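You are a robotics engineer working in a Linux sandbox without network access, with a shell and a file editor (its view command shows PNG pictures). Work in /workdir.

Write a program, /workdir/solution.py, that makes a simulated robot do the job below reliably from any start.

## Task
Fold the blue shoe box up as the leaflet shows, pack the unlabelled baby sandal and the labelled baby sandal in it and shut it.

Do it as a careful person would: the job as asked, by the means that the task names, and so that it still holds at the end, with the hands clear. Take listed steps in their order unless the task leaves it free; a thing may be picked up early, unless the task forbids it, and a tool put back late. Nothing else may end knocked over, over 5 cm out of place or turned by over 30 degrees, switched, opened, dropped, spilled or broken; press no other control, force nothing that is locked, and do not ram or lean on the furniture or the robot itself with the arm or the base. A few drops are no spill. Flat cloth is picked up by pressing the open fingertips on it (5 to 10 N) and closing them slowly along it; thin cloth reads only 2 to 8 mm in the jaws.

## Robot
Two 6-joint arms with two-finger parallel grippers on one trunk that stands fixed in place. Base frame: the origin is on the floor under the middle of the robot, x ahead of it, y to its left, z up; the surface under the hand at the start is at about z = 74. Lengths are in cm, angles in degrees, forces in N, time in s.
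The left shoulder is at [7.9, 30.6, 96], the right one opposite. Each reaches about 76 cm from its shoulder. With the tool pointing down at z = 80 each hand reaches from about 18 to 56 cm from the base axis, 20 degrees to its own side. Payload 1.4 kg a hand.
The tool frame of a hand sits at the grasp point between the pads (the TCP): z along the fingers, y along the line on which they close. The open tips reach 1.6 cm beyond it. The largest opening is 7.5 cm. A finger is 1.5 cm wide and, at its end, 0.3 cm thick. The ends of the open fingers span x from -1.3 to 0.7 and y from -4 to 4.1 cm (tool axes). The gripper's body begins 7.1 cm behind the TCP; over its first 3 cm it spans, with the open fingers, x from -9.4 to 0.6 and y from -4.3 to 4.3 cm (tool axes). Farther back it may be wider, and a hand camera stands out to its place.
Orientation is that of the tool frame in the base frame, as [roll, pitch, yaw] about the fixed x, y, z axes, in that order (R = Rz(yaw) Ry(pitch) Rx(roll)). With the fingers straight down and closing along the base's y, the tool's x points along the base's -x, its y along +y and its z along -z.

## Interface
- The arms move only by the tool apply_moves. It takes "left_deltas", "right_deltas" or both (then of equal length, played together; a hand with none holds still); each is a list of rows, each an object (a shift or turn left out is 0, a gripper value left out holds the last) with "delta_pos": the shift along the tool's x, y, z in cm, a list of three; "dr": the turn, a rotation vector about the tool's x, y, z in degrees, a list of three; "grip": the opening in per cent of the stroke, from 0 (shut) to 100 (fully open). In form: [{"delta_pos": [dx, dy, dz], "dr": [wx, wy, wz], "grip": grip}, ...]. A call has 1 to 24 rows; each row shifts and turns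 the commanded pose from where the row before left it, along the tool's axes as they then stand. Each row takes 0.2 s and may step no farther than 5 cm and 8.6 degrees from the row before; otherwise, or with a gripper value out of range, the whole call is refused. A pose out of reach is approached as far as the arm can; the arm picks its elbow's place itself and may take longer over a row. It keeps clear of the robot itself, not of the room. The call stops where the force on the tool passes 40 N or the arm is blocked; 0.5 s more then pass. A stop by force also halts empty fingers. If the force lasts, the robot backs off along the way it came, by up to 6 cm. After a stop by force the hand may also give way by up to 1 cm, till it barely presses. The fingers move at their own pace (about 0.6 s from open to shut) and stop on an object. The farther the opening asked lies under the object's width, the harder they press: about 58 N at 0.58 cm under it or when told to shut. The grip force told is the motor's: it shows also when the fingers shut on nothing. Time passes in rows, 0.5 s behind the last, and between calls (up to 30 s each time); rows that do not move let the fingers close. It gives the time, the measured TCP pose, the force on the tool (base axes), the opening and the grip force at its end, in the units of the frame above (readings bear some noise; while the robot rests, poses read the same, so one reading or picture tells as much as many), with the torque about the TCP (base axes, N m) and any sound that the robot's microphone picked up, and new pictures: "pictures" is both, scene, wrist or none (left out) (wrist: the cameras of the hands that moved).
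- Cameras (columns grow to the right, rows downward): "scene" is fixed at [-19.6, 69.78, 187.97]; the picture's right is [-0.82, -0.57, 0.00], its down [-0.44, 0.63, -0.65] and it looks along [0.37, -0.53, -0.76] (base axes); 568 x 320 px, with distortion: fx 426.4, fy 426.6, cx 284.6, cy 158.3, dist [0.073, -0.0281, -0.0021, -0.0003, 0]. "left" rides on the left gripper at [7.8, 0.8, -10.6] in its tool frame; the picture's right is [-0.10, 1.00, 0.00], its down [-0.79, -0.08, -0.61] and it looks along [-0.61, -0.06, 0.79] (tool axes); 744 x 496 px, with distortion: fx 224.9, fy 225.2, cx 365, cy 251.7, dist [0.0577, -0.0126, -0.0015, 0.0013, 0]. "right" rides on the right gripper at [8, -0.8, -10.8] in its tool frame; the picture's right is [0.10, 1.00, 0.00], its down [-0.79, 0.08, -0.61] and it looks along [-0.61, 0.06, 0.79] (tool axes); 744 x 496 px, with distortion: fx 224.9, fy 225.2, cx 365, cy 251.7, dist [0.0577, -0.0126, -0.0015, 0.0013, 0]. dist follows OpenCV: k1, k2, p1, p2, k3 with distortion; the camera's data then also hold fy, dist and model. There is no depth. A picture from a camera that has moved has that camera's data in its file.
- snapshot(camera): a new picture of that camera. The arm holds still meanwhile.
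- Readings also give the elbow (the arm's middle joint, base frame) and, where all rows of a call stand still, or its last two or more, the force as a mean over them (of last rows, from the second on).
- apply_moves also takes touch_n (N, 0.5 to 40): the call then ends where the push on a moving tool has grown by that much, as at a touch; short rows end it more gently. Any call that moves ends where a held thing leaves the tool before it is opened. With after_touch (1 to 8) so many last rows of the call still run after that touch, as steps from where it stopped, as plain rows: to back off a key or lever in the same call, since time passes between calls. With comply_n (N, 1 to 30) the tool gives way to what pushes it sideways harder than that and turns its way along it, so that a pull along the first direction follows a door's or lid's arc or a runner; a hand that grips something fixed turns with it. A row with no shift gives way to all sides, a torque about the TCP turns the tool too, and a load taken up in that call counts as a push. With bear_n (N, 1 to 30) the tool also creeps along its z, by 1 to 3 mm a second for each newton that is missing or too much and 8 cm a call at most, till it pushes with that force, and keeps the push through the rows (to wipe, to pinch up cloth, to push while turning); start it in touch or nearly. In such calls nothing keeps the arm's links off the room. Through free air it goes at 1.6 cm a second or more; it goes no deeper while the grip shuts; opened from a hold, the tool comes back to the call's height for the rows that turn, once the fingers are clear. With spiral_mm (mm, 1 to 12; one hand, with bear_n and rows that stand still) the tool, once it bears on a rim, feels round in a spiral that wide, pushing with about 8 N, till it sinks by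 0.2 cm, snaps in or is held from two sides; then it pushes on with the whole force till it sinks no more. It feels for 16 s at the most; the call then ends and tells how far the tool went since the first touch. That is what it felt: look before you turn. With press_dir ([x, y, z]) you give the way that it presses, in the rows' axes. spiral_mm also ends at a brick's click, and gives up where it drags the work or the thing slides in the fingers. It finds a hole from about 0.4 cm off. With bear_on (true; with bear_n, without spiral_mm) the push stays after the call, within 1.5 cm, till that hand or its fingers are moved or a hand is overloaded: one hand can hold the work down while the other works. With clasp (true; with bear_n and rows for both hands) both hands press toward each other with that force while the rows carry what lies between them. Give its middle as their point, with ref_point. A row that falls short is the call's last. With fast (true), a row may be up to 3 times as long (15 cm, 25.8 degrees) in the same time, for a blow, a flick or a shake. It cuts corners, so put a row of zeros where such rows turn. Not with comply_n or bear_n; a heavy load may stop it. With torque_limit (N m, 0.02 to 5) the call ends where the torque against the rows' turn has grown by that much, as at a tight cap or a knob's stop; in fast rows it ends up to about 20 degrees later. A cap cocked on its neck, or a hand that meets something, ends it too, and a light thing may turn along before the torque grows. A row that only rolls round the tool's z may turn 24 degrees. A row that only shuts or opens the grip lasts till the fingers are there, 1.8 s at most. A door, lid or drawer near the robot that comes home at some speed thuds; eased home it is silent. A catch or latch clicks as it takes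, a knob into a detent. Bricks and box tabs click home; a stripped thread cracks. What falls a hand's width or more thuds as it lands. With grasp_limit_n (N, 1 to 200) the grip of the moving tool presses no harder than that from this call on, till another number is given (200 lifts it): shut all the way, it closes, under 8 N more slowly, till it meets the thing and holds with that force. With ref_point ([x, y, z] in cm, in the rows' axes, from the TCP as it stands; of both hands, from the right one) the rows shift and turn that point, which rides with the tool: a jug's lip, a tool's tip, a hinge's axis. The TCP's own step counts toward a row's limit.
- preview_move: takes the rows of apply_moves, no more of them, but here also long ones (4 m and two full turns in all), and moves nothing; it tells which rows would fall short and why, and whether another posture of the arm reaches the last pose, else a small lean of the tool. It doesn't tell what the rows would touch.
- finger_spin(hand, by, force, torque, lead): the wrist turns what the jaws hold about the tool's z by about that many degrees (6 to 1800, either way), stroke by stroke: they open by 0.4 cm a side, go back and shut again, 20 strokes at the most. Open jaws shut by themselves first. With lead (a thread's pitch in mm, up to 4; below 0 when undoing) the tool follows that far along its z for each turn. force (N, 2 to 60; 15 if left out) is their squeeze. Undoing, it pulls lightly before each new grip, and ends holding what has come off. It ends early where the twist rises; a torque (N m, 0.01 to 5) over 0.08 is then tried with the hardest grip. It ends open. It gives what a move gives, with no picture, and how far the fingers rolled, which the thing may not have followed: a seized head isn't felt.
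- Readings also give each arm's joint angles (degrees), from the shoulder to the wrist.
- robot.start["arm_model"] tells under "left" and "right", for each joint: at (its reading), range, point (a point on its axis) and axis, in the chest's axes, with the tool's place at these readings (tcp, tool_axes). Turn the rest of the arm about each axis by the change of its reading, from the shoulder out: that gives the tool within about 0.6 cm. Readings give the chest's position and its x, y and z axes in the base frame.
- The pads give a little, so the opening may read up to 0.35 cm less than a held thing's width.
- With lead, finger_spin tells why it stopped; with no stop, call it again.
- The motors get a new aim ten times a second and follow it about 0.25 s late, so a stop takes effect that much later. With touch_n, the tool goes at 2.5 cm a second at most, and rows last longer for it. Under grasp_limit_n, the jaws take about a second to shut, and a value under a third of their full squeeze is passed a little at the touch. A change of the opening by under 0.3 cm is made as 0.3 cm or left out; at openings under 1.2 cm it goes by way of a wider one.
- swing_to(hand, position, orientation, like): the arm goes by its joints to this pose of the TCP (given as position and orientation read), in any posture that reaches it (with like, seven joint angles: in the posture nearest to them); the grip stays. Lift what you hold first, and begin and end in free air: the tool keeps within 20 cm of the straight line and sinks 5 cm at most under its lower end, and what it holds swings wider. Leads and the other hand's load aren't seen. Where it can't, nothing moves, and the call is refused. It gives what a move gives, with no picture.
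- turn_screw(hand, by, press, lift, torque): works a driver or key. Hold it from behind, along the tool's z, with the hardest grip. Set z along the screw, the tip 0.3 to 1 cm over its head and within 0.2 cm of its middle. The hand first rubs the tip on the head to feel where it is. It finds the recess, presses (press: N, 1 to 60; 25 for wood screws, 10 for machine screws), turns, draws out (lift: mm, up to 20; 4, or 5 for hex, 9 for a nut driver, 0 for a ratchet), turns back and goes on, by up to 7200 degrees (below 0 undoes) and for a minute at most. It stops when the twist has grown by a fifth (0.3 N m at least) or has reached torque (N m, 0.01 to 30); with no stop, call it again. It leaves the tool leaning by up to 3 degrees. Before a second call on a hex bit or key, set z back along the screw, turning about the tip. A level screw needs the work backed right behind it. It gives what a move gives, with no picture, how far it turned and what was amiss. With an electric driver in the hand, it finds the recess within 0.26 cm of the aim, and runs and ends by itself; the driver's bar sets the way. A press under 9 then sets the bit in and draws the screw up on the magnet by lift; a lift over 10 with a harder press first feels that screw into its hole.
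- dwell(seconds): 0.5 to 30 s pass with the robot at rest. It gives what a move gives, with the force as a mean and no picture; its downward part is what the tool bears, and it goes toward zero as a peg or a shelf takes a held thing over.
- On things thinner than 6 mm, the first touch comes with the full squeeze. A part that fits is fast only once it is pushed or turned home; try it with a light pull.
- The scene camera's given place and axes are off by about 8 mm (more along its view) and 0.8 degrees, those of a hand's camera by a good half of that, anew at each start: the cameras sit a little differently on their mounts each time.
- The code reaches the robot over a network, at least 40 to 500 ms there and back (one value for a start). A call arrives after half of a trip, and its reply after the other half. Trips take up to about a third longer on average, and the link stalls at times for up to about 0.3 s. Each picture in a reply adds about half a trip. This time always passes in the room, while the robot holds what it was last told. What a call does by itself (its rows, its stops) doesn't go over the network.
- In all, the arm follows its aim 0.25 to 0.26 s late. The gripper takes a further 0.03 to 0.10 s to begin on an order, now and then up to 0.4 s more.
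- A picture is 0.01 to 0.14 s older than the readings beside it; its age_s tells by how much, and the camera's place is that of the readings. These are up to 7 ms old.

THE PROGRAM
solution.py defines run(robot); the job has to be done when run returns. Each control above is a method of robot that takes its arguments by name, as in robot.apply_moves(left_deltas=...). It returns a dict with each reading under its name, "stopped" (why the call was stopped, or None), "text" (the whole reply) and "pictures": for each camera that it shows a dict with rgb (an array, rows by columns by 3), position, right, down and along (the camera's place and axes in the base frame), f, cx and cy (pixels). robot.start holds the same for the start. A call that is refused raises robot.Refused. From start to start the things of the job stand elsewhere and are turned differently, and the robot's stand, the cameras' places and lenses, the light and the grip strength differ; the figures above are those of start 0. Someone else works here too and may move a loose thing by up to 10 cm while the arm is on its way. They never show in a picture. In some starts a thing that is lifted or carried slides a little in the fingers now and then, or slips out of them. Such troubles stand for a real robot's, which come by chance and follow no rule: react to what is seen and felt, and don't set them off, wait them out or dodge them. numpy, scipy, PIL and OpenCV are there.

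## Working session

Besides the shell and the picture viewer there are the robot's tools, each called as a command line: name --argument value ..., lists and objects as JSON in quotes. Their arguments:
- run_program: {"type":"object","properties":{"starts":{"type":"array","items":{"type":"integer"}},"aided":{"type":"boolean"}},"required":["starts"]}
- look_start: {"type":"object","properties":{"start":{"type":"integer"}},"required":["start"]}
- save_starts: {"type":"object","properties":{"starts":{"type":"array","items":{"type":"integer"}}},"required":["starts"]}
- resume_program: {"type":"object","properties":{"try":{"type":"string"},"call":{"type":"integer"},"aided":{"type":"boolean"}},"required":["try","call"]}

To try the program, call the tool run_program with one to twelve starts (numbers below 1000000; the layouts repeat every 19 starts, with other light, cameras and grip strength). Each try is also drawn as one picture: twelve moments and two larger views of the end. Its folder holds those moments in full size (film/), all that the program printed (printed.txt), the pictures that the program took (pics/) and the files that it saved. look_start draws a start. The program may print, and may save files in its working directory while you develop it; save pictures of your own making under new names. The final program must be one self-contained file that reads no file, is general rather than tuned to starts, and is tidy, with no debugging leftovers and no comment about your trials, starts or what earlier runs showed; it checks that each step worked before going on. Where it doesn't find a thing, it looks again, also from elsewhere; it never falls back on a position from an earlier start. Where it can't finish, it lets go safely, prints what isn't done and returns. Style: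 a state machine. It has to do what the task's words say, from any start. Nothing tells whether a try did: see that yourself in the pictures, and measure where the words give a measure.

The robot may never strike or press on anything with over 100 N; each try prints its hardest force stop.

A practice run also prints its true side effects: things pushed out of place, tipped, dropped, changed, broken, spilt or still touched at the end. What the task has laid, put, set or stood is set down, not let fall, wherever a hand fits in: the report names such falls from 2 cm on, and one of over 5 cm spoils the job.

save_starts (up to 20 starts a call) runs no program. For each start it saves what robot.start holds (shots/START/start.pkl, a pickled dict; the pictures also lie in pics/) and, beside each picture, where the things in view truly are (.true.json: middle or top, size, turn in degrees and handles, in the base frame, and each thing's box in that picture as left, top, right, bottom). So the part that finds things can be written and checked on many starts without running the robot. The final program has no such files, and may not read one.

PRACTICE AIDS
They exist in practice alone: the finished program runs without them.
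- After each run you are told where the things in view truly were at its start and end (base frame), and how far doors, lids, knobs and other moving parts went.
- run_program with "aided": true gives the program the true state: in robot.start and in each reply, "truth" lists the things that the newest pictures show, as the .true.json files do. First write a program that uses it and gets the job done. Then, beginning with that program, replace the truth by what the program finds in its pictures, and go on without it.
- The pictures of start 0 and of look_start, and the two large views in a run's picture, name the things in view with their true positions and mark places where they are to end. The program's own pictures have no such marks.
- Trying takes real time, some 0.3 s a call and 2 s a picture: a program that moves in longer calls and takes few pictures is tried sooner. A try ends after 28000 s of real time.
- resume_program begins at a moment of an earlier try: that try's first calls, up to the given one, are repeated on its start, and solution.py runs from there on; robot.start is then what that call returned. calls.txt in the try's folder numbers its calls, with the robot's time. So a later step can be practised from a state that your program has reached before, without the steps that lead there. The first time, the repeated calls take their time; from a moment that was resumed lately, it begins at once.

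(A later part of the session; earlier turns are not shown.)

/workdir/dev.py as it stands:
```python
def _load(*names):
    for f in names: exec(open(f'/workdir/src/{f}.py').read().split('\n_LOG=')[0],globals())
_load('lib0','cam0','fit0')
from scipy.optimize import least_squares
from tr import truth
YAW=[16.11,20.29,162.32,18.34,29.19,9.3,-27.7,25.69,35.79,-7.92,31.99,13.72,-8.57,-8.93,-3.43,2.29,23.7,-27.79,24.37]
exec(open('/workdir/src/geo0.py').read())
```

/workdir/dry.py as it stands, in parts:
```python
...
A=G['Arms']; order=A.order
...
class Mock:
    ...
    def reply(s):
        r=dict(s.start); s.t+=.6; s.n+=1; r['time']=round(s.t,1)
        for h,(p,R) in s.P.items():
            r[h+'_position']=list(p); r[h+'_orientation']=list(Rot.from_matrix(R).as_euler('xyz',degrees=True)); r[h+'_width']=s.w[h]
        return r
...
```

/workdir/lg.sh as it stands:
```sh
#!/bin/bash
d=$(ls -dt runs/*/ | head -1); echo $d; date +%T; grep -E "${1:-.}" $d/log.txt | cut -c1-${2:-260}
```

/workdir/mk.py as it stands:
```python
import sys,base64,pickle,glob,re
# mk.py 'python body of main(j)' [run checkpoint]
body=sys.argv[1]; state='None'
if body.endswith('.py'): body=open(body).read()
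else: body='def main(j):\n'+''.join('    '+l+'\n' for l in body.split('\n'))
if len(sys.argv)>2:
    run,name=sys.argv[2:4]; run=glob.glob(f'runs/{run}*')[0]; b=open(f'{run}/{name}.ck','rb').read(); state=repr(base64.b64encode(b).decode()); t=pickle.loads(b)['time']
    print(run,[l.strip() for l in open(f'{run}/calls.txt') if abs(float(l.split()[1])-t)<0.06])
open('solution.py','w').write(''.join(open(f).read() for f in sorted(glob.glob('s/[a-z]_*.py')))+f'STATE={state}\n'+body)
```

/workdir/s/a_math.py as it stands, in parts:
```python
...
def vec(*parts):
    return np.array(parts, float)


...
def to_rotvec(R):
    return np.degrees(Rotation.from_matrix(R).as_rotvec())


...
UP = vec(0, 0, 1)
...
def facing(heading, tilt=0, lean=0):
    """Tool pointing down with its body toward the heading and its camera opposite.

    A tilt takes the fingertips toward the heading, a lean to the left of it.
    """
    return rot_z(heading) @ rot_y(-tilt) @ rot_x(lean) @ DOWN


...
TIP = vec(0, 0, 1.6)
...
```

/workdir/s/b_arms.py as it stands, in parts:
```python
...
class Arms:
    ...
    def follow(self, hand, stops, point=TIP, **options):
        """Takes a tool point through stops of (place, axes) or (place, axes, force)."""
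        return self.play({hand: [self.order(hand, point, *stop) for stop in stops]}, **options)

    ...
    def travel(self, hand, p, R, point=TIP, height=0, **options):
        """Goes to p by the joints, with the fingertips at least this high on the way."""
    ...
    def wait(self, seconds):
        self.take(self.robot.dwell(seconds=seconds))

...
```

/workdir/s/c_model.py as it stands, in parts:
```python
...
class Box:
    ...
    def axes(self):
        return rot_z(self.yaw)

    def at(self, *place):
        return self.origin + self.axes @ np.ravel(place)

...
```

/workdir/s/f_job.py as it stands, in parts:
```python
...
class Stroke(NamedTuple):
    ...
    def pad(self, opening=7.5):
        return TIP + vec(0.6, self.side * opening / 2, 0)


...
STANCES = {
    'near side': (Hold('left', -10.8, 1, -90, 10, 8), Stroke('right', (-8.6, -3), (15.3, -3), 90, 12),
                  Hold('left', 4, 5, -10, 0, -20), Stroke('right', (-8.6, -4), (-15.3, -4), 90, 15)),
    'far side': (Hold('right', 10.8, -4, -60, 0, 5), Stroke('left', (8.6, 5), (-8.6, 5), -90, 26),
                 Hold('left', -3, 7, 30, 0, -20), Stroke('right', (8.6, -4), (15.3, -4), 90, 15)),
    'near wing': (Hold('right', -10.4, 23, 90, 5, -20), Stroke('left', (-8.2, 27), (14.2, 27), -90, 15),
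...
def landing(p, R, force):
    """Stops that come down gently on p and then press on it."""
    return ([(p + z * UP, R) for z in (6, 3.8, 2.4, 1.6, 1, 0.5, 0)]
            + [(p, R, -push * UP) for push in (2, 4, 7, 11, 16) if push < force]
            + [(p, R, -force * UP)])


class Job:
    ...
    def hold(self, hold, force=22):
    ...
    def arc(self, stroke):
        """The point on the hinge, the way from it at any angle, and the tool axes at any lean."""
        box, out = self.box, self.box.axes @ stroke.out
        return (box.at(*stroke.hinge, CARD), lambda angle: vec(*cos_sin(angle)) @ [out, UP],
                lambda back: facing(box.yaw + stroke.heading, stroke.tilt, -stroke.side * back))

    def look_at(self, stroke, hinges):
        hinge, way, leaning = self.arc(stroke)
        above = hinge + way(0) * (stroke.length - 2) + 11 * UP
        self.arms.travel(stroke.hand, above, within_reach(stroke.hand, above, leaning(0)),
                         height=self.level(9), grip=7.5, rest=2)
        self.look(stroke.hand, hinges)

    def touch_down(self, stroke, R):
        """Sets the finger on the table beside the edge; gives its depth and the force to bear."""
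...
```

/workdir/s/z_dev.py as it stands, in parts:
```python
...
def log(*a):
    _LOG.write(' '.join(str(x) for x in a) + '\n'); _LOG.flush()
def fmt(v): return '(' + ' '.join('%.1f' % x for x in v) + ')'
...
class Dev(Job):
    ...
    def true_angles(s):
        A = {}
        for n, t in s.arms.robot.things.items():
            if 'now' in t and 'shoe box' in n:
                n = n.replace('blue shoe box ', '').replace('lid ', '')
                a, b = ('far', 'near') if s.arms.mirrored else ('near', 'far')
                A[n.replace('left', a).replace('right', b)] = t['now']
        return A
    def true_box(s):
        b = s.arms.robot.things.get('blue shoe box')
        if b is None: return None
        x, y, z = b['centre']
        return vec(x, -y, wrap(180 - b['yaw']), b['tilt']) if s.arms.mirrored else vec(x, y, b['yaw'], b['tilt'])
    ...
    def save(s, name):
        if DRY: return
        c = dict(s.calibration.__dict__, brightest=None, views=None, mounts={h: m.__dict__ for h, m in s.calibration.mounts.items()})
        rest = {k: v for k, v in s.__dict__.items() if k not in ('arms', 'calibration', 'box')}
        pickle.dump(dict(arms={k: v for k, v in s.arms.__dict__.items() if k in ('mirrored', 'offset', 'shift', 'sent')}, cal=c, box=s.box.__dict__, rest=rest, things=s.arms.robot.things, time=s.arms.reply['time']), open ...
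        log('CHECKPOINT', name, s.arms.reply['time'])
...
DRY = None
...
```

resume_program --try "028_start15" --call 30 --aided true

```text
start 15: the program ran to its end; ended at 397 s after 135 calls; force stops 0; side effects: bx box lid is still touched; picture: runs/036_start15/film.png
truly, at the start (base frame, cm): blue shoe box middle [36.0, -11.9, 74.1], turned 2.0 degrees; unlabelled baby sandal middle [31.0, 37.4, 76.6], turned -78.0 degrees; blue shoe box inside top [36.0, -11.7, 74.2], turned 2.0 degrees; labelled baby sandal middle [30.4, -47.1, 76.6], turned 114.0 degrees; folded child t-shirt middle [35.1, 60.8, 79.1], turned -90.0 degrees; blue shoe box lid flap middle [34.5, 23.9, 74.1], turned to 0.0 degrees (shut 90.0, open 0.0); folded child t-shirt middle [35.3, 61.5, 77.1], turned -89.0 degrees; folded child t-shirt middle [34.1, 60.9, 75.0], turned -91.0 degrees; tape dispenser middle [-7.0, -73.0, 99.6], turned -160.0 degrees; blue shoe box lid middle [35.0, 12.5, 74.1], turned to -0.0 degrees (shut 90.0, open 0.0); blue shoe box left lid wing middle [24.1, 12.4, 74.1], turned to -0.0 degrees (shut 90.0, open 0.0); blue shoe box inner wall middle [36.8, -31.4, 74.1], turned to -0.0 degrees (shut 90.0, open 0.0); blue shoe box left front ear middle [24.5, -24.1, 74.1], turned to -0.0 degrees (shut 90.0, open 0.0); blue shoe box wall top middle [36.6, -27.9, 74.1], turned to -0.0 degrees (shut 90.0, open 0.0); blue shoe box right lid wing middle [45.8, 13.3, 74.1], turned to 0.0 degrees (shut 90.0, open 0.0); blue shoe box front wall middle [36.5, -24.3, 74.1], turned to -0.0 degrees (shut 90.0, open 0.0)
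truly, at the end (base frame, cm): blue shoe box middle [40.1, -12.5, 74.2], turned 2.0 degrees; unlabelled baby sandal middle [31.0, 37.4, 76.6], turned -78.0 degrees; blue shoe box inside top [40.0, -12.4, 74.3], turned 2.0 degrees; labelled baby sandal middle [30.4, -47.1, 76.6], turned 114.0 degrees; blue shoe box lid middle [39.4, 11.8, 74.1], turned to 0.0 degrees (shut 90.0, open 0.0); blue shoe box right back ear middle [49.1, -0.5, 77.4], turned to -0.9 degrees (shut 90.0, open 0.0); blue shoe box lid flap middle [39.1, 23.3, 74.1], turned to 0.3 degrees (shut 90.0, open 0.0); blue shoe box right lid wing middle [50.2, 12.5, 74.7], turned to 12.5 degrees (shut 90.0, open 0.0); blue shoe box left lid wing middle [28.5, 11.9, 74.2], turned to 1.1 degrees (shut 90.0, open 0.0); blue shoe box back wall middle [39.7, -0.1, 74.1], turned to 0.2 degrees (shut 90.0, open 0.0); blue shoe box right side middle [49.3, -12.2, 77.4], turned to 78.5 degrees (shut 90.0, open 0.0); blue shoe box left back ear middle [30.1, -1.0, 77.3], turned to 0.8 degrees (shut 90.0, open 0.0); blue shoe box left side middle [30.3, -12.8, 77.3], turned to 70.9 degrees (shut 90.0, open 0.0); blue shoe box right front ear middle [46.8, -21.8, 78.0], turned to 75.4 degrees (shut 90.0, open 0.0); leaflet middle [70.5, -8.8, 87.3], turned -92.0 degrees; blue shoe box left front ear middle [33.3, -22.1, 78.3], turned to 77.7 degrees (shut 90.0, open 0.0)
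truly, parts that move: blue shoe box lid flap turns from 90 (shut) to 0 (open) degrees: 0 at the start, 0 to 0.3 on the way, 0.3 at the end; blue shoe box lid turns from 90 (shut) to 0 (open) degrees: -0 at the start, -0.5 to 0.2 on the way, 0 at the end; blue shoe box left lid wing turns from 90 (shut) to 0 (open) degrees: -0 at the start, -0 to 3.7 on the way, 1.1 at the end; blue shoe box inner wall turns from 90 (shut) to 0 (open) degrees: -0 at the start, -0.1 to 1.2 on the way, 1.1 at the end; blue shoe box left front ear turns from 90 (shut) to 0 (open) degrees: -0 at the start, -0 to 134.8 on the way, 77.7 at the end; blue shoe box wall top turns from 90 (shut) to 0 (open) degrees: -0 at the start, -0 to 1.2 on the way, 1.1 at the end; blue shoe box right lid wing turns from 90 (shut) to 0 (open) degrees: 0 at the start, -0.1 to 12.7 on the way, 12.5 at the end; blue shoe box front wall turns from 90 (shut) to 0 (open) degrees: -0 at the start, -1.9 to 0.9 on the way, -0.7 at the end
```

```bash
cd /workdir && ./lg.sh . 200 | head -70
```

```text
runs/036_start15/
02:29:54
look 4 l 72.0 (127, 0.43) off (-0.1 0.6 0.8) box (39.4 -13.0 1.5) err (-0.5 -0.6 0.5)  | dA 
look 5 r 80.0 (171, 0.41) off (0.2 -1.8 -0.9) box (40.3 -12.5 1.5) err (0.4 -0.1 0.5)  | dA 
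## pushed 0.10 86.9 tip (14.9 -3.2 0.1) lag (-6.7 -0.7 -2.5) w 7.48 (39.9 -12.4 1.0 0.0) 
## pried 88.9 tip (14.8 -3.3 3.1) lag (-5.7 -0.4 -1.1) w 7.5 (39.9 -12.4 1.0 6.0) NS=6 BW=2 FS=4
## pried 91.7 tip (5.6 -4.0 11.2) lag (-0.3 0.2 0.2) w 7.44 (39.9 -12.4 1.0 1.0) 
## broken 104.7 (39.9 -12.4 1.0 0.0) NS=5
look 6 l 109.7 (126, 0.43) off (-0.2 0.7 0.7) box (39.4 -12.9 1.5) err (-0.5 -0.5 0.5)  | dA 
look 7 r 117.7 (171, 0.38) off (-0.3 -1.8 0.2) box (40.2 -12.6 1.3) err (0.3 -0.2 0.3)  | dA 
## pushed 0.10 124.6 tip (15.0 -3.2 0.1) lag (-7.7 -0.8 -2.6) w 7.5 (39.9 -12.4 1.0 0.0) 
## pried 126.6 tip (14.8 -3.2 3.3) lag (-6.7 -0.6 -1.4) w 7.5 (39.8 -12.4 1.0 7.0) NS=7 BW=2
## pried 129.4 tip (4.6 -4.1 10.9) lag (-0.1 0.2 0.2) w 7.44 (39.9 -12.4 1.0 1.0) 
## broken 142.1 (39.9 -12.4 1.0 0.0) NS=5
look 8 l 147.1 (126, 0.44) off (-0.2 0.6 0.8) box (39.4 -13.0 1.3) err (-0.5 -0.6 0.3)  | dA 
look 9 r 155.1 (172, 0.42) off (-0.2 -1.8 0.1) box (40.0 -12.6 1.3) err (0.1 -0.2 0.3)  | dA 
## pushed 0.11 162.1 tip (15.0 -3.2 0.1) lag (-8.7 -1.0 -2.7) w 7.5 (39.9 -12.4 1.0 0.0) 
## pried 164.1 tip (14.8 -3.3 3.1) lag (-7.6 -0.7 -1.4) w 7.5 (39.8 -12.4 1.0 7.0) NS=7 BW=2
## pried 166.8 tip (3.5 -4.1 10.6) lag (0.0 0.0 0.3) w 7.44 (39.9 -12.4 1.0 1.0) 
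## broken 179.5 (39.9 -12.4 1.0 0.0) NS=5
look 10 l 184.5 (125, 0.41) off (-0.2 0.6 0.9) box (39.3 -13.0 1.0) err (-0.6 -0.6 0.0)  | dA 
look 11 r 192.4 (170, 0.39) off (-0.3 -1.7 0.3) box (40.0 -12.6 1.0) err (0.2 -0.2 0.0)  | dA 
## pushed 0.12 199.4 tip (15.1 -3.1 0.1) lag (-6.9 -0.8 -2.6) w 7.48 (39.8 -12.4 1.0 0.0) 
## pried 201.4 tip (14.9 -3.1 3.2) lag (-5.9 -0.6 -1.2) w 7.5 (39.8 -12.5 1.0 7.0) NS=7 BW=2
## pried 204.2 tip (10.9 -3.1 13.4) lag (-5.6 -0.7 -2.0) w 7.5 (38.5 -12.5 1.0 32.0) NW=4 NS=32 BW=10 FS=11
## broken 221.9 (39.8 -12.5 1.0 0.0) NS=9
CHECKPOINT ajar_near_side 221.9
look 12 l 226.4 (145, 0.42) off (0.3 0.5 0.5) box (39.3 -12.8 0.6) err (-0.5 -0.3 -0.4)  | dA 
look 13 r 234.4 (155, 0.33) off (0.4 -1.3 -1.2) box (40.1 -11.9 0.8) err (0.3 0.6 -0.2) NS=8 | dA 
## half 242.8 tip (-13.5 -3.7 3.4) lag (5.0 0.7 0.8) w 7.5 (39.9 -12.5 1.0 0.0) NS=36
## creased 250.4 tip (-5.8 -3.9 3.3) lag (1.7 0.0 -0.2) w 2.96 (40.2 -12.5 2.0 0.0) NS=124
look 14 r 254.3 (218, 0.76) off (0.1 -0.8 -0.7) box (39.9 -12.1 1.7) err (-0.3 0.4 -0.3) NS=78 | dA NW=4 NS=7
CHECKPOINT up_near_side 264.4
look 15 r 268.2 (102, 0.47) off (-0.4 0.1 -1.8) box (40.6 -12.8 2.2) err (0.4 -0.3 0.2)  | dA 
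look 16 l 276.4 (139, 0.48) off (0.2 0.5 1.2) box (39.7 -13.0 2.1) err (-0.5 -0.5 0.1) NS=72 | dA 
## pinched 281.1 tip (-9.0 4.8 4.3) lag (0.1 0.2 -0.1) w 0.16 (40.2 -12.6 3.0 1.0) NS=86
## lifted 288.0 tip (-3.0 5.0 15.8) lag (1.0 -0.6 1.0) w 0.16 (42.6 -12.4 2.0 44.0) NS=53 BW=3 NBE=2 FS=44
## broken 303.0 (40.2 -12.5 2.0 0.0) FWi=13 NS=71 FS=10
CHECKPOINT ajar_far_side 303.0
look 17 l 306.5 (182, 0.57) off (0.1 1.1 0.5) box (39.7 -12.7 2.0) err (-0.5 -0.2 0.0)  | dA 
look 18 r 314.5 (153, 0.44) off (-0.0 -1.7 -0.1) box (40.5 -12.7 2.1) err (0.3 -0.2 0.1) FS=9 | dA 
## half 322.5 tip (13.1 -4.1 3.7) lag (-4.8 -0.2 -1.3) w 7.5 (40.2 -12.5 2.0 0.0) FWi=13 NS=71 FS=46
## creased 330.0 tip (5.6 -4.1 3.2) lag (-2.3 -0.2 -0.8) w 3.06 (40.1 -12.5 2.0 0.0) FWi=13 NS=71 FS=136
look 19 r 333.7 (210, 0.55) off (-0.0 -1.8 0.1) box (40.2 -12.8 1.6) err (0.1 -0.3 -0.4) FS=77 | dA FWi=-3 NS=2
CHECKPOINT up_far_side 343.5
look 20 l 346.0 (248, 0.51) off (0.5 -0.4 0.0) box (39.4 -12.5 1.7) err (-0.7 -0.0 -0.3)  | dA NS=2
look 21 r 353.6 (100, 0.55) off (-0.1 -0.6 -1.5) box (40.3 -12.3 1.8) err (0.2 0.1 -0.2)  | dA NS=3
## pinched 357.2 tip (-7.2 -12.4 4.7) lag (-0.3 0.2 -0.3) w 0.16 (40.4 -12.5 2.0 0.0) NFE=19 FWi=13 NS=88 FS=78
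## turned 366.0 tip (-5.6 -6.4 4.9) lag (-0.5 0.3 -0.5) w 0.16 (40.4 -12.4 2.0 1.0) NFE=135 FWi=13 NS=88 FS=78
look 22 r 371.2 (182, 0.71) off (-0.3 -0.5 -1.6) box (40.6 -12.7 2.1) err (0.3 -0.3 0.1) NFE=78 | dA NW=4 NS=2
look 23 r 375.1 (165, 0.67) off (-0.2 -1.4 0.1) box (40.5 -12.9 2.3) err (0.2 -0.5 0.3)  | dA NS=3
## pinched 378.6 tip (7.5 -12.1 4.1) lag (-0.0 -0.2 0.4) w 0.16 (40.4 -12.5 2.0 0.0) NFE=78 FWi=12 FFE=20 NS=71 FS=92
## turned 387.4 tip (5.8 -6.4 4.4) lag (0.3 0.3 0.0) w 0.16 (40.1 -12.5 2.0 1.0) NFE=78 FWi=12 FFE=131 NS=71 FS=89
look 24 r 392.7 (131, 0.77) off (-0.3 -0.6 -0.1) box (40.2 -12.9 2.0) err (0.1 -0.4 0.0) FFE=79 | dA FFE=3
look 25 r 396.9 (141, 0.59) off (-0.4 0.2 -1.6) box (40.4 -12.9 2.0) err (0.3 -0.4 0.0)  | dA NFE=3
!! EXC 
    ~~~~~~~~~~~~~^^^^^^
  File "solution.py", line 985, in turn_ear
    arms.follow('right', [(p + 4 * UP, R), (p + 2 * UP, R), (p, R)], rest=1)
    ~~~~~~~~~~~^^^^^^^^^^^^^^^^^^^^^^^^^^^^^^^^^^^^^^^^^^^^^^^^^^^^^^^^^^^^^
  File "solution.py", line 263, in follow
    return self.play({hand: [self.order(hand, point, *stop) for stop in stops]}, **options)
                             ~~~~~~~~~~^^^^^^^^^^^^^^^^^^^^
  File "solution.py", line 226, in order
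    raise Trouble('the %s hand cannot reach %s' % (self.real(hand), p.round()))
<run_path>.Trouble: the right hand cannot reach [50. -0. 82.]
```

```bash
cd /workdir && cat > m3.py <<'EOF'
def trial(j, tag, tilt, lean, push=6.5, bear=3.5, top=14, dwell=8):
    arms = j.arms; st = STANCES['near side'][1]; hand = st.hand; pad = st.pad(); L = st.length
    hinge, way, _ = j.arc(st)
    Rof = lambda a: facing(j.box.yaw + 90, np.interp(a, (1, 7), tilt), -st.side * np.interp(a, (0, 14), lean))
    depth, _ = j.touch_down(st, Rof(0))
    stop = lambda a, f, gap=0, b=0: (hinge - depth + way(a) * (L + gap), Rof(a), -b * UP - way(a) * f)
    arms.follow(hand, [stop(0, f, g, bear) for g, f in ((1, 0), (0.4, 1.5), (0, 3), (0, 4.5), (0, 4.5), (0, push))], pad, rest=1)
    arms.follow(hand, [stop(a, push) for a in (0, 1, 2, 3.5, 5, 7, 9, 11.5, top)], pad)
    t0 = arms.reply['time']; A = []
    on = lambda: np.linalg.norm(arms.at(hand, pad) + depth - hinge) > L - 2.5
    while on() and arms.reply['time'] - t0 < dwell:
        p = arms.at(hand, pad) + depth - hinge; A.append('%.1f/%.1f' % (np.degrees(np.arcsin(p[2] / np.linalg.norm(p))), j.true_angles()['near side'])); arms.wait(1.0)
    log(tag, 'held' if on() else 'DROP', round(arms.reply['time'] - t0, 1), *A[:2], *A[2:][-1:])
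    if on(): arms.follow(hand, [stop(a, push) for a in (10, 6, 3)] + [stop(3, 1.5), stop(3, 0, 1.5)], pad)
    arms.follow(hand, [stop(14, 0, 1)], pad)
def main(j):
    j.hold(STANCES['near side'][0]); j.look_at(STANCES['near side'][1], []); j.save('held')
    trial(j, 'A base', (12, 12), (3, -0.5))
    trial(j, 'B lean3', (12, 12), (3, 3))
    trial(j, 'D tilt0-20', (0, 20), (0, 0))
    trial(j, 'E tilt12--12', (12, -12), (0, -3))
    trial(j, 'F bear9', (12, 12), (3, 0), bear=9)
    trial(j, 'G inward', (12, 12), (-8, -20))
    trial(j, 'H follow', (12, 12), (0, -14))
    trial(j, 'I level', (0, 0), (0, -3))
    trial(j, 'J push4.5', (12, 12), (3, 0), push=4.5)
EOF
python3 mk.py m3.py 028 placed; python3 dry.py 15 2 | tail -4
```

```text
runs/028_start15 ['30 62.4 s apply_moves']
 | hands 1.3 ('fore', 'elbow', 6)
 | hands 1.4 ('fore', 'elbow', 0)
 | hands 1.6 ('fore', 'elbow', 1)
dry ok 103 calls 183 s
```

resume_program --try "028_start15" --call 30 --aided true

```text
start 15: the program ran to its end; ended at 171 s after 54 calls; force stops 1, the hardest at 46 N; side effects: bx box is still touched; picture: runs/037_start15/film.png
truly, at the start (base frame, cm): blue shoe box middle [36.0, -11.9, 74.1], turned 2.0 degrees; unlabelled baby sandal middle [31.0, 37.4, 76.6], turned -78.0 degrees; blue shoe box inside top [36.0, -11.7, 74.2], turned 2.0 degrees; labelled baby sandal middle [30.4, -47.1, 76.6], turned 114.0 degrees; folded child t-shirt middle [35.1, 60.8, 79.1], turned -90.0 degrees; blue shoe box lid flap middle [34.5, 23.9, 74.1], turned to 0.0 degrees (shut 90.0, open 0.0); folded child t-shirt middle [35.3, 61.5, 77.1], turned -89.0 degrees; folded child t-shirt middle [34.1, 60.9, 75.0], turned -91.0 degrees; tape dispenser middle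 [-7.0, -73.0, 99.6], turned -160.0 degrees; blue shoe box lid middle [35.0, 12.5, 74.1], turned to -0.0 degrees (shut 90.0, open 0.0); blue shoe box left lid wing middle [24.1, 12.4, 74.1], turned to -0.0 degrees (shut 90.0, open 0.0); blue shoe box inner wall middle [36.8, -31.4, 74.1], turned to -0.0 degrees (shut 90.0, open 0.0); blue shoe box left front ear middle [24.5, -24.1, 74.1], turned to -0.0 degrees (shut 90.0, open 0.0); blue shoe box wall top middle [36.6, -27.9, 74.1], turned to -0.0 degrees (shut 90.0, open 0.0); blue shoe box right lid wing middle [45.8, 13.3, 74.1], turned to 0.0 degrees (shut 90.0, open 0.0); blue shoe box front wall middle [36.5, -24.3, 74.1], turned to -0.0 degrees (shut 90.0, open 0.0)
truly, at the end (base frame, cm): blue shoe box middle [32.6, -12.0, 74.1], turned -9.0 degrees; unlabelled baby sandal middle [31.0, 37.4, 76.6], turned -78.0 degrees; blue shoe box inside top [32.6, -11.9, 74.2], turned -9.0 degrees; labelled baby sandal middle [30.4, -47.1, 76.6], turned 114.0 degrees; blue shoe box right side middle [44.4, -13.9, 74.1], turned to 0.0 degrees (shut 90.0, open 0.0); blue shoe box left side middle [20.7, -10.1, 74.1], turned to 0.0 degrees (shut 90.0, open 0.0); blue shoe box front wall middle [30.6, -24.3, 74.1], turned to 0.0 degrees (shut 90.0, open 0.0); blue shoe box right back ear middle [46.2, -2.4, 74.1], turned to 0.2 degrees (shut 90.0, open 0.0); blue shoe box back wall middle [34.5, 0.2, 74.1], turned to 0.0 degrees (shut 90.0, open 0.0); blue shoe box left front ear middle [18.9, -21.7, 74.1], turned to 0.1 degrees (shut 90.0, open 0.0); blue shoe box right front ear middle [42.5, -25.5, 74.1], turned to 0.2 degrees (shut 90.0, open 0.0); blue shoe box left back ear middle [22.6, 1.4, 74.1], turned to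 0.2 degrees (shut 90.0, open 0.0); blue shoe box wall top middle [30.0, -27.8, 74.1], turned to 0.1 degrees (shut 90.0, open 0.0); blue shoe box inner wall middle [29.4, -31.4, 74.1], turned to -0.1 degrees (shut 90.0, open 0.0); leaflet middle [70.5, -8.8, 87.3], turned -92.0 degrees; blue shoe box lid middle [36.4, 12.0, 74.1], turned to -0.0 degrees (shut 90.0, open 0.0)
truly, parts that move: blue shoe box lid flap turns from 90 (shut) to 0 (open) degrees: 0 at the start, 0 to 0.2 on the way, 0.2 at the end; blue shoe box lid turns from 90 (shut) to 0 (open) degrees: -0 at the start, -0 to -0 on the way, -0 at the end; blue shoe box left lid wing turns from 90 (shut) to 0 (open) degrees: -0 at the start, -0 to 1.4 on the way, 1.3 at the end; blue shoe box inner wall turns from 90 (shut) to 0 (open) degrees: -0 at the start, -0.1 to -0 on the way, -0.1 at the end; blue shoe box left front ear turns from 90 (shut) to 0 (open) degrees: -0 at the start, -0 to 0.1 on the way, 0.1 at the end; blue shoe box wall top turns from 90 (shut) to 0 (open) degrees: -0 at the start, -0 to 0.2 on the way, 0.1 at the end; blue shoe box right lid wing turns from 90 (shut) to 0 (open) degrees: 0 at the start, 0 to 0.1 on the way, 0.1 at the end; blue shoe box front wall turns from 90 (shut) to 0 (open) degrees: -0 at the start, -0 to 0.2 on the way, 0 at the end
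```

```bash
cd /workdir && ./lg.sh . 200 | head -70
```

```text
runs/037_start15/
02:34:49
look 4 l 65.6 (126, 0.43) off (-0.2 0.6 0.8) box (39.4 -13.0 1.5) err (-0.5 -0.6 0.5)  | dA 
look 5 r 73.4 (173, 0.45) off (0.2 -1.8 -0.9) box (40.2 -12.5 1.5) err (0.3 -0.1 0.5)  | dA 
CHECKPOINT held 73.4
A base held 8.9 12.2/10.4 12.1/10.4 12.2/10.4
B lean3 held 8.8 12.4/10.6 12.3/10.6 12.3/10.7
D tilt0-20 DROP 0.0
!! STOP 135.0 stopped in row 8 (left hand): the force on the tool passed its limit at 46 N (the readings are from after the stop) (forearm on the other arm); the commanded pose is now the measured one
E tilt12--12 DROP 0.0
!! STOP 140.6 None ['row 10 (row 10: the arm would meet the other arm; short by 1.0 cm and 1.0 degrees)']
!! STOP 141.6 None ['row 1 (row 1: the arm would meet the other arm; short by 4.2 cm and 6.0 degrees)']
F bear9 DROP 0.0
G inward DROP 0.0
H follow DROP 0.0
!! STOP 170.9 None ['row 5 (row 5: the arm would meet the other arm; short by 0.6 cm and 0.0 degrees)']
!! EXC lf.robot.apply_moves(**{k: v[i:i + 24] for k, v in rows.items()},
              ~~~~~~~~~~~~~~~~~~~~~~^^^^^^^^^^^^^^^^^^^^^^^^^^^^^^^^^^^^^^^^^^^^^
                                     **options))
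                                     ^^^^^^^^^^
  File "solution.py", line 1026, in call
    return s.absorb(getattr(s.r, name)(**k))
           ~~~~~~~~^^^^^^^^^^^^^^^^^^^^^^^^^
  File "solution.py", line 1019, in absorb
    if s.__dict__.get('stops', 0) > 3: raise RuntimeError('too many stops')
                                       ^^^^^^^^^^^^^^^^^^^^^^^^^^^^^^^^^^^^
RuntimeError: too many stops
```

```bash
cd /workdir && cat > m3.py <<'EOF'
def trial(j, tag, tilt, lean, push=6.5, bear=3.5, top=15):
    arms = j.arms; st = STANCES['near side'][1]; hand = st.hand; pad = st.pad(); L = st.length
    hinge, way, _ = j.arc(st)
    Rof = lambda a: facing(j.box.yaw + 90, np.interp(a, (1, 7), tilt), -st.side * np.interp(a, (0, 14), lean))
    depth, _ = j.touch_down(st, Rof(0))
    stop = lambda a, f, gap=0, b=0: (hinge - depth + way(a) * (L + gap), Rof(a), -b * UP - way(a) * f)
    arms.follow(hand, [stop(0, f, g, bear) for g, f in ((1, 0), (0.4, 1.5), (0, 3), (0, 4.5), (0, 4.5), (0, push))], pad, rest=1)
    arms.follow(hand, [stop(a, push) for a in (0, 1, 2, 3.5, 5, 7, 9, 11.5, top)], pad)
    A = []
    for f in (6, 5, 4, 3, 2, 1, 0, -1):
        if not DRY and j.true_angles()['near side'] < 6: break
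        A.append('%.1f/%.1f' % (j.true_angles().get('near side', 0), j.true_angles().get('far side', 0))); arms.follow(hand, [stop(top, f)], pad, rest=1)
    log(tag, 'dropped after', f + 1, *A[:1], *A[1:][-1:], 'box', fmt(j.true_box()))
    arms.follow(hand, [stop(14, 0, 1)], pad)
def main(j):
    trial(j, 'A base', (12, 12), (3, -0.5))
    trial(j, 'H follow', (14, 14), (0, -16))
    trial(j, 'G inward', (14, 14), (-8, -22))
    trial(j, 'K back', (14, 14), (6, 8))
    trial(j, 'F bear9', (12, 12), (3, 0), bear=9)
    trial(j, 'T tilt24', (24, 24), (3, 0))
    trial(j, 'U tilt24 in', (24, 24), (-6, -20))
EOF
python3 mk.py m3.py 037 held; python3 dry.py 15 2 | tail -8
```

```text
runs/037_start15 ['34 73.4 s apply_moves']
dry ok 92 calls 122 s
```

resume_program --try "037_start15" --call 34 --aided true

```text
start 15: the program ran to its end; ended at 162 s after 48 calls; force stops 0; side effects: bx box left side is still touched; picture: runs/038_start15/film.png
truly, at the start (base frame, cm): blue shoe box middle [36.0, -11.9, 74.1], turned 2.0 degrees; unlabelled baby sandal middle [31.0, 37.4, 76.6], turned -78.0 degrees; blue shoe box inside top [36.0, -11.7, 74.2], turned 2.0 degrees; labelled baby sandal middle [30.4, -47.1, 76.6], turned 114.0 degrees; folded child t-shirt middle [35.1, 60.8, 79.1], turned -90.0 degrees; blue shoe box lid flap middle [34.5, 23.9, 74.1], turned to 0.0 degrees (shut 90.0, open 0.0); folded child t-shirt middle [35.3, 61.5, 77.1], turned -89.0 degrees; folded child t-shirt middle [34.1, 60.9, 75.0], turned -91.0 degrees; tape dispenser middle [-7.0, -73.0, 99.6], turned -160.0 degrees; blue shoe box lid middle [35.0, 12.5, 74.1], turned to -0.0 degrees (shut 90.0, open 0.0); blue shoe box left lid wing middle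 [24.1, 12.4, 74.1], turned to -0.0 degrees (shut 90.0, open 0.0); blue shoe box inner wall middle [36.8, -31.4, 74.1], turned to -0.0 degrees (shut 90.0, open 0.0); blue shoe box left front ear middle [24.5, -24.1, 74.1], turned to -0.0 degrees (shut 90.0, open 0.0); blue shoe box wall top middle [36.6, -27.9, 74.1], turned to -0.0 degrees (shut 90.0, open 0.0); blue shoe box right lid wing middle [45.8, 13.3, 74.1], turned to 0.0 degrees (shut 90.0, open 0.0); blue shoe box front wall middle [36.5, -24.3, 74.1], turned to -0.0 degrees (shut 90.0, open 0.0)
truly, at the end (base frame, cm): blue shoe box middle [39.9, -12.4, 74.1], turned 1.0 degrees; unlabelled baby sandal middle [31.0, 37.4, 76.6], turned -78.0 degrees; blue shoe box inside top [39.9, -12.3, 74.2], turned 1.0 degrees; labelled baby sandal middle [30.4, -47.1, 76.6], turned 114.0 degrees; blue shoe box left side middle [27.9, -12.6, 74.1], turned to 0.0 degrees (shut 90.0, open 0.0); blue shoe box right side middle [51.8, -12.2, 74.1], turned to -0.0 degrees (shut 90.0, open 0.0); blue shoe box left back ear middle [27.7, -0.9, 74.1], turned to 0.2 degrees (shut 90.0, open 0.0); blue shoe box right front ear middle [52.0, -23.9, 74.2], turned to 0.8 degrees (shut 90.0, open 0.0); blue shoe box right back ear middle [51.6, -0.5, 74.1], turned to 0.0 degrees (shut 90.0, open 0.0); blue shoe box back wall middle [39.7, 0.0, 74.1], turned to 0.0 degrees (shut 90.0, open 0.0); blue shoe box front wall middle [40.1, -24.8, 74.1], turned to 0.2 degrees (shut 90.0, open 0.0); leaflet middle [70.5, -8.8, 87.3], turned -92.0 degrees; blue shoe box wall top middle [40.2, -28.4, 74.1], turned to 0.1 degrees (shut 90.0, open 0.0); blue shoe box inner wall middle [40.2, -32.0, 74.2], turned to 0.0 degrees (shut 90.0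, open 0.0); blue shoe box left lid wing middle [28.6, 12.2, 74.2], turned to 1.2 degrees (shut 90.0, open 0.0); blue shoe box lid middle [39.4, 11.9, 74.1], turned to -0.0 degrees (shut 90.0, open 0.0)
truly, parts that move: blue shoe box lid flap turns from 90 (shut) to 0 (open) degrees: 0 at the start, 0 to 0.2 on the way, 0.2 at the end; blue shoe box lid turns from 90 (shut) to 0 (open) degrees: -0 at the start, -0.1 to -0 on the way, -0 at the end; blue shoe box left lid wing turns from 90 (shut) to 0 (open) degrees: -0 at the start, -0 to 1.6 on the way, 1.2 at the end; blue shoe box inner wall turns from 90 (shut) to 0 (open) degrees: -0 at the start, -0.1 to -0 on the way, 0 at the end; blue shoe box left front ear turns from 90 (shut) to 0 (open) degrees: -0 at the start, -0 to 0.1 on the way, 0.1 at the end; blue shoe box wall top turns from 90 (shut) to 0 (open) degrees: -0 at the start, -0 to 0.2 on the way, 0.1 at the end; blue shoe box right lid wing turns from 90 (shut) to 0 (open) degrees: 0 at the start, 0 to 0.1 on the way, 0.1 at the end; blue shoe box front wall turns from 90 (shut) to 0 (open) degrees: -0 at the start, -0 to 0.2 on the way, 0.2 at the end
```

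```bash
cd /workdir && ./lg.sh . 200 | head -70
```

```text
runs/038_start15/
02:39:07
A base dropped after 4 11.3/6.4 11.5/6.7 box (39.9 -12.4 1.0 0.0)
H follow dropped after 7 box (39.9 -12.4 1.0 0.0)
G inward dropped after 7 box (39.9 -12.4 1.0 0.0)
K back dropped after 7 box (39.9 -12.4 1.0 0.0)
F bear9 dropped after 4 11.5/6.4 11.9/6.5 box (39.9 -12.4 1.0 0.0)
T tilt24 dropped after 0 11.7/6.7 12.1/6.7 box (39.9 -12.4 1.0 0.0)
U tilt24 in dropped after 7 box (39.9 -12.4 1.0 0.0)
```

```bash
cd /workdir && python3 - <<'EOF'
s=open('m3.py').read()
s=s[:s.index('def main')]+'''def main(j):
    for t, l in ((18, (3, 0)), (24, (3, 3)), (30, (3, 0)), (24, (0, 0)), (24, (6, 6)), (24, (3, -8)), (30, (6, 3)), (30, (0, -3)), (21, (3, 0)), (27, (3, 0)), (24, (3, 0)), (35, (3, 0))):
        trial(j, 'tilt %d lean %s' % (t, l), (t, t), l)
'''
s=s.replace("(6, 5, 4, 3, 2, 1, 0, -1)","(5.5, 4, 2.5, 1, -0.5)").replace("f + 1,","f + 1.5,")
open('m3.py','w').write(s)
EOF
python3 mk.py m3.py 037 held; python3 dry.py 15 2 | tail -8
```

```text
runs/037_start15 ['34 73.4 s apply_moves']
dry ok 121 calls 171 s
```

resume_program --try "037_start15" --call 34 --aided true

```text
start 15: the program ran to its end; ended at 230 s after 88 calls; force stops 0; side effects: bx box left side is still touched; picture: runs/039_start15/film.png
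truly, at the start (base frame, cm): blue shoe box middle [36.0, -11.9, 74.1], turned 2.0 degrees; unlabelled baby sandal middle [31.0, 37.4, 76.6], turned -78.0 degrees; blue shoe box inside top [36.0, -11.7, 74.2], turned 2.0 degrees; labelled baby sandal middle [30.4, -47.1, 76.6], turned 114.0 degrees; folded child t-shirt middle [35.1, 60.8, 79.1], turned -90.0 degrees; blue shoe box lid flap middle [34.5, 23.9, 74.1], turned to 0.0 degrees (shut 90.0, open 0.0); folded child t-shirt middle [35.3, 61.5, 77.1], turned -89.0 degrees; folded child t-shirt middle [34.1, 60.9, 75.0], turned -91.0 degrees; tape dispenser middle [-7.0, -73.0, 99.6], turned -160.0 degrees; blue shoe box lid middle [35.0, 12.5, 74.1], turned to -0.0 degrees (shut 90.0, open 0.0); blue shoe box left lid wing middle [24.1, 12.4, 74.1], turned to -0.0 degrees (shut 90.0, open 0.0); blue shoe box inner wall middle [36.8, -31.4, 74.1], turned to -0.0 degrees (shut 90.0, open 0.0); blue shoe box left front ear middle [24.5, -24.1, 74.1], turned to -0.0 degrees (shut 90.0, open 0.0); blue shoe box wall top middle [36.6, -27.9, 74.1], turned to -0.0 degrees (shut 90.0, open 0.0); blue shoe box right lid wing middle [45.8, 13.3, 74.1], turned to 0.0 degrees (shut 90.0, open 0.0); blue shoe box front wall middle [36.5, -24.3, 74.1], turned to -0.0 degrees (shut 90.0, open 0.0)
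truly, at the end (base frame, cm): blue shoe box middle [39.8, -12.5, 74.1], turned 0.0 degrees; unlabelled baby sandal middle [31.0, 37.4, 76.6], turned -78.0 degrees; blue shoe box inside top [39.8, -12.4, 74.3], turned 0.0 degrees; labelled baby sandal middle [30.4, -47.1, 76.6], turned 114.0 degrees; blue shoe box left side middle [27.9, -12.6, 74.1], turned to 0.0 degrees (shut 90.0, open 0.0); blue shoe box right side middle [51.8, -12.4, 74.1], turned to -0.1 degrees (shut 90.0, open 0.0); blue shoe box left back ear middle [27.8, -0.9, 74.1], turned to 0.2 degrees (shut 90.0, open 0.0); blue shoe box right front ear middle [51.9, -24.1, 74.1], turned to -0.0 degrees (shut 90.0, open 0.0); blue shoe box back wall middle [39.7, -0.1, 74.1], turned to 0.2 degrees (shut 90.0, open 0.0); blue shoe box right back ear middle [51.7, -0.7, 74.1], turned to 0.0 degrees (shut 90.0, open 0.0); blue shoe box front wall middle [39.9, -24.9, 74.1], turned to 0.1 degrees (shut 90.0, open 0.0); blue shoe box wall top middle [40.0, -28.5, 74.1], turned to 0.1 degrees (shut 90.0, open 0.0); leaflet middle [70.5, -8.8, 87.3], turned -92.0 degrees; blue shoe box inner wall middle [40.0, -32.1, 74.2], turned to 0.1 degrees (shut 90.0, open 0.0); blue shoe box left lid wing middle [28.8, 12.2, 74.2], turned to 1.2 degrees (shut 90.0, open 0.0); blue shoe box lid middle [39.6, 11.8, 74.1], turned to -0.2 degrees (shut 90.0, open 0.0)
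truly, parts that move: blue shoe box lid flap turns from 90 (shut) to 0 (open) degrees: 0 at the start, 0 to 0.2 on the way, 0.2 at the end; blue shoe box lid turns from 90 (shut) to 0 (open) degrees: -0 at the start, -0.2 to -0 on the way, -0.2 at the end; blue shoe box left lid wing turns from 90 (shut) to 0 (open) degrees: -0 at the start, -0 to 1.6 on the way, 1.2 at the end; blue shoe box inner wall turns from 90 (shut) to 0 (open) degrees: -0 at the start, -0 to 0.1 on the way, 0.1 at the end; blue shoe box left front ear turns from 90 (shut) to 0 (open) degrees: -0 at the start, -0 to 0.2 on the way, 0.2 at the end; blue shoe box wall top turns from 90 (shut) to 0 (open) degrees: -0 at the start, -0 to 0.2 on the way, 0.1 at the end; blue shoe box right lid wing turns from 90 (shut) to 0 (open) degrees: 0 at the start, 0 to 0.1 on the way, 0.1 at the end; blue shoe box front wall turns from 90 (shut) to 0 (open) degrees: -0 at the start, -0 to 0.2 on the way, 0.1 at the end
```

```bash
cd /workdir && ./lg.sh . 200 | head -70
```

```text
runs/039_start15/
02:44:36
tilt 18 lean (3, 0) dropped after 2.5 11.5/6.9 11.9/6.9 box (39.9 -12.4 1.0 0.0)
tilt 24 lean (3, 3) dropped after 1.0 11.4/6.5 12.1/6.4 box (39.9 -12.4 1.0 0.0)
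tilt 30 lean (3, 0) dropped after 1.0 11.9/6.9 12.4/6.9 box (39.9 -12.4 1.0 0.0)
tilt 24 lean (0, 0) dropped after 7.0 box (39.9 -12.4 1.0 0.0)
tilt 24 lean (6, 6) dropped after 7.0 box (39.9 -12.4 1.0 0.0)
tilt 24 lean (3, -8) dropped after 1.0 12.3/7.2 12.4/7.2 box (39.9 -12.4 1.0 0.0)
tilt 30 lean (6, 3) dropped after 7.0 box (39.9 -12.4 1.0 0.0)
tilt 30 lean (0, -3) dropped after 7.0 box (39.9 -12.4 1.0 0.0)
tilt 21 lean (3, 0) dropped after 2.5 11.5/6.6 11.8/6.7 box (39.9 -12.4 1.0 0.0)
tilt 27 lean (3, 0) dropped after 2.5 11.6/6.9 11.6/6.9 box (39.8 -12.5 1.0 0.0)
tilt 24 lean (3, 0) dropped after 1.0 11.5/6.6 11.9/6.9 box (39.8 -12.5 1.0 0.0)
tilt 35 lean (3, 0) dropped after 4.0 11.6/7.2 11.8/7.2 box (39.8 -12.5 0.0 0.0)
```

```bash
cd /workdir && cat > m3.py <<'EOF'
def trial(j, tag, Rof, pad, grip, push=6.5, bear=3.5, top=15):
    arms = j.arms; st = STANCES['near side'][1]; hand = st.hand; L = st.length
    hinge, way, _ = j.arc(st)
    start = hinge + way(0) * (L + 1); R = Rof(0)
    arms.travel(hand, start + 6 * UP, R, pad, grip=grip)
    arms.follow(hand, landing(start, R, 6), pad, rest=2)
    depth = UP * (start - arms.at(hand, pad))[2]
    stop = lambda a, f, gap=0, b=0: (hinge - depth + way(a) * (L + gap), Rof(a), -b * UP - way(a) * f)
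    arms.follow(hand, [stop(0, f, g, bear) for g, f in ((1, 0), (0.4, 1.5), (0, 3), (0, 4.5), (0, 4.5), (0, push))], pad, rest=1)
    A = []; NS = lambda: j.true_angles().get('near side', 0)
    def rec():
        p = arms.at(hand, pad) + depth - hinge; E = to_rotvec(arms.axes(hand) @ Rof(0).T)
        A.append('[r%.2f z%.2f lean%+.1f NS%.1f]' % (np.linalg.norm(p) - L, p[2], E[1], NS())); return np.linalg.norm(p) > L - 2.5
    for angles in ((), (0, 0), (1, 2), (3.5, 5, 7), (9, 11.5, top)):
        if angles: arms.follow(hand, [stop(a, push) for a in angles], pad)
        if not rec(): break
    else:
        for f in (4, 2.5, 1, -0.5):
            arms.follow(hand, [stop(top, f)], pad, rest=1)
            if NS() < 6: break
        A.append('drop at %.1f' % f)
    log(tag, *A)
    arms.follow(hand, [stop(14, 0, 1)], pad)
def main(j):
    st = STANCES['near side'][1]; y = j.box.yaw
    for l in (-3, 0, 1.5, 4.5, 6, 9):
        trial(j, 'pad %.1f' % l, lambda a: facing(y + 90, 24, -st.side * l), st.pad(), 7.5)
    for t, l in ((9, 0), (3, 0), (16, 0), (9, 15), (-3, 15)):
        trial(j, 'front %d %d' % (t, l), lambda a: facing(y, t, l), TIP + vec(0.6, 0, 0), 0)
EOF
python3 mk.py m3.py 037 held; python3 dry.py 15 2 | tail -8
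```

```text
runs/037_start15 ['34 73.4 s apply_moves']
                                   ~~~~~~~~~~^^^^^^^^^^^^^^^^^^^
  File "/workdir/dry.py", line 18, in noforce
    o=Pose(order(s,hand,point,p,R,force*np.array([1,1,0]) if os.environ.get('SLIP') and force is not None else None))
           ~~~~~^^^^^^^^^^^^^^^^^^^^^^^^^^^^^^^^^^^^^^^^^^^^^^^^^^^^^^^^^^^^^^^^^^^^^^^^^^^^^^^^^^^^^^^^^^^^^^^^^^^^
  File "/workdir/solution.py", line 226, in order
    raise Trouble('the %s hand cannot reach %s' % (self.real(hand), p.round()))
Trouble: the right hand cannot reach [ 57. -15.  80.]
```

```bash
cd /workdir && python3 - <<'EOF'
s=open('m3.py').read()
s=s.replace("(-3, 0, 1.5, 4.5, 6, 9)","(-3, 0, 1.5, 4.5, 6)").replace("((9, 0), (3, 0), (16, 0), (9, 15), (-3, 15))","((18, 0), (24, 0), (18, 15), (14, 25))")
open('m3.py','w').write(s)
EOF
python3 mk.py m3.py 037 held; python3 dry.py 15 2 | tail -4
```

```text
runs/037_start15 ['34 73.4 s apply_moves']
dry ok 82 calls 113 s
```

resume_program --try "037_start15" --call 34 --aided true

```text
start 15: the program ran to its end; ended at 194 s after 76 calls; force stops 0; side effects: bx box left side is still touched; picture: runs/040_start15/film.png
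truly, at the start (base frame, cm): blue shoe box middle [36.0, -11.9, 74.1], turned 2.0 degrees; unlabelled baby sandal middle [31.0, 37.4, 76.6], turned -78.0 degrees; blue shoe box inside top [36.0, -11.7, 74.2], turned 2.0 degrees; labelled baby sandal middle [30.4, -47.1, 76.6], turned 114.0 degrees; folded child t-shirt middle [35.1, 60.8, 79.1], turned -90.0 degrees; blue shoe box lid flap middle [34.5, 23.9, 74.1], turned to 0.0 degrees (shut 90.0, open 0.0); folded child t-shirt middle [35.3, 61.5, 77.1], turned -89.0 degrees; folded child t-shirt middle [34.1, 60.9, 75.0], turned -91.0 degrees; tape dispenser middle [-7.0, -73.0, 99.6], turned -160.0 degrees; blue shoe box lid middle [35.0, 12.5, 74.1], turned to -0.0 degrees (shut 90.0, open 0.0); blue shoe box left lid wing middle [24.1, 12.4, 74.1], turned to -0.0 degrees (shut 90.0, open 0.0); blue shoe box inner wall middle [36.8, -31.4, 74.1], turned to -0.0 degrees (shut 90.0, open 0.0); blue shoe box left front ear middle [24.5, -24.1, 74.1], turned to -0.0 degrees (shut 90.0, open 0.0); blue shoe box wall top middle [36.6, -27.9, 74.1], turned to -0.0 degrees (shut 90.0, open 0.0); blue shoe box right lid wing middle [45.8, 13.3, 74.1], turned to 0.0 degrees (shut 90.0, open 0.0); blue shoe box front wall middle [36.5, -24.3, 74.1], turned to -0.0 degrees (shut 90.0, open 0.0)
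truly, at the end (base frame, cm): blue shoe box middle [39.8, -12.5, 74.1], turned 1.0 degrees; unlabelled baby sandal middle [31.0, 37.4, 76.6], turned -78.0 degrees; blue shoe box inside top [39.8, -12.3, 74.3], turned 1.0 degrees; labelled baby sandal middle [30.4, -47.1, 76.6], turned 114.0 degrees; blue shoe box left side middle [27.9, -12.6, 74.1], turned to 0.0 degrees (shut 90.0, open 0.0); blue shoe box right side middle [51.8, -12.3, 74.1], turned to -0.1 degrees (shut 90.0, open 0.0); blue shoe box left back ear middle [27.8, -0.9, 74.1], turned to 0.2 degrees (shut 90.0, open 0.0); blue shoe box right front ear middle [51.9, -24.0, 74.1], turned to -0.1 degrees (shut 90.0, open 0.0); leaflet middle [70.5, -8.8, 87.3], turned -92.0 degrees; blue shoe box back wall middle [39.7, -0.1, 74.1], turned to 0.0 degrees (shut 90.0, open 0.0); blue shoe box right back ear middle [51.6, -0.6, 74.1], turned to -0.0 degrees (shut 90.0, open 0.0); blue shoe box front wall middle [40.0, -24.9, 74.1], turned to 0.2 degrees (shut 90.0, open 0.0); blue shoe box wall top middle [40.0, -28.5, 74.2], turned to 0.2 degrees (shut 90.0, open 0.0); blue shoe box inner wall middle [40.1, -32.0, 74.2], turned to 0.1 degrees (shut 90.0, open 0.0); blue shoe box left lid wing middle [28.7, 12.2, 74.2], turned to 1.2 degrees (shut 90.0, open 0.0); blue shoe box lid middle [39.5, 11.9, 74.1], turned to 0.1 degrees (shut 90.0, open 0.0)
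truly, parts that move: blue shoe box lid flap turns from 90 (shut) to 0 (open) degrees: 0 at the start, 0 to 0.2 on the way, 0.2 at the end; blue shoe box lid turns from 90 (shut) to 0 (open) degrees: -0 at the start, -0 to 0.1 on the way, 0.1 at the end; blue shoe box left lid wing turns from 90 (shut) to 0 (open) degrees: -0 at the start, -0 to 1.6 on the way, 1.2 at the end; blue shoe box inner wall turns from 90 (shut) to 0 (open) degrees: -0 at the start, -0.1 to 0.1 on the way, 0.1 at the end; blue shoe box left front ear turns from 90 (shut) to 0 (open) degrees: -0 at the start, -0 to 0.1 on the way, 0.1 at the end; blue shoe box wall top turns from 90 (shut) to 0 (open) degrees: -0 at the start, -0 to 0.2 on the way, 0.2 at the end; blue shoe box right lid wing turns from 90 (shut) to 0 (open) degrees: 0 at the start, 0 to 0.1 on the way, 0.1 at the end; blue shoe box front wall turns from 90 (shut) to 0 (open) degrees: -0 at the start, -0 to 0.2 on the way, 0.2 at the end
```

```bash
cd /workdir && ./lg.sh . 240 | head -70
```

```text
runs/040_start15/
02:49:10
pad -3.0 [r-2.09 z-0.53 lean+4.9 NS-0.0] [r-2.32 z-0.51 lean+5.0 NS-0.0] [r-3.33 z-0.39 lean+7.2 NS-0.0]
pad 0.0 [r-1.52 z-0.11 lean+3.4 NS-0.0] [r-1.83 z-0.04 lean+4.1 NS-0.0] [r-2.90 z0.03 lean+6.1 NS-0.0]
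pad 1.5 [r-0.29 z-0.02 lean+0.8 NS-0.0] [r-1.28 z0.05 lean+2.8 NS-0.0] [r-2.89 z0.25 lean+6.2 NS-0.0]
pad 4.5 [r-0.30 z0.00 lean+0.5 NS0.0] [r-0.26 z0.07 lean+0.4 NS0.0] [r-0.27 z0.32 lean+0.3 NS0.2] [r-0.30 z2.36 lean+0.3 NS4.6] [r-0.39 z5.51 lean+0.7 NS11.6] drop at 4.0
pad 6.0 [r-0.33 z-0.04 lean+0.9 NS0.0] [r-0.31 z0.07 lean+0.9 NS0.0] [r-0.30 z0.23 lean+0.9 NS0.0] [r-6.03 z0.87 lean+12.9 NS0.0]
front 18 0 [r-0.23 z-0.05 lean+0.4 NS0.0] [r-0.18 z0.01 lean+0.2 NS0.0] [r-0.19 z0.19 lean+0.3 NS0.2] [r-0.23 z2.22 lean+0.1 NS3.9] [r-0.32 z5.31 lean+0.7 NS10.6] drop at 1.0
front 24 0 [r-0.15 z-0.07 lean+0.3 NS0.0] [r-0.10 z-0.03 lean+0.2 NS0.0] [r-0.12 z0.21 lean+0.4 NS0.2] [r-0.20 z2.30 lean+0.2 NS4.3] [r-0.24 z5.52 lean+0.4 NS11.1] drop at 1.0
front 18 15 [r-0.26 z-0.07 lean+0.3 NS0.0] [r-0.20 z-0.02 lean-0.0 NS0.0] [r-0.19 z0.18 lean-0.0 NS0.2] [r-0.25 z2.23 lean+0.3 NS4.2] [r-0.36 z5.50 lean+0.4 NS11.1] drop at 1.0
front 14 25 [r-0.22 z-0.01 lean+0.7 NS0.0] [r-0.20 z0.03 lean+0.7 NS0.0] [r-0.20 z0.37 lean+0.6 NS0.5] [r-0.23 z2.32 lean+0.6 NS4.2] [r-0.28 z5.39 lean+0.5 NS10.8] drop at 4.0
```

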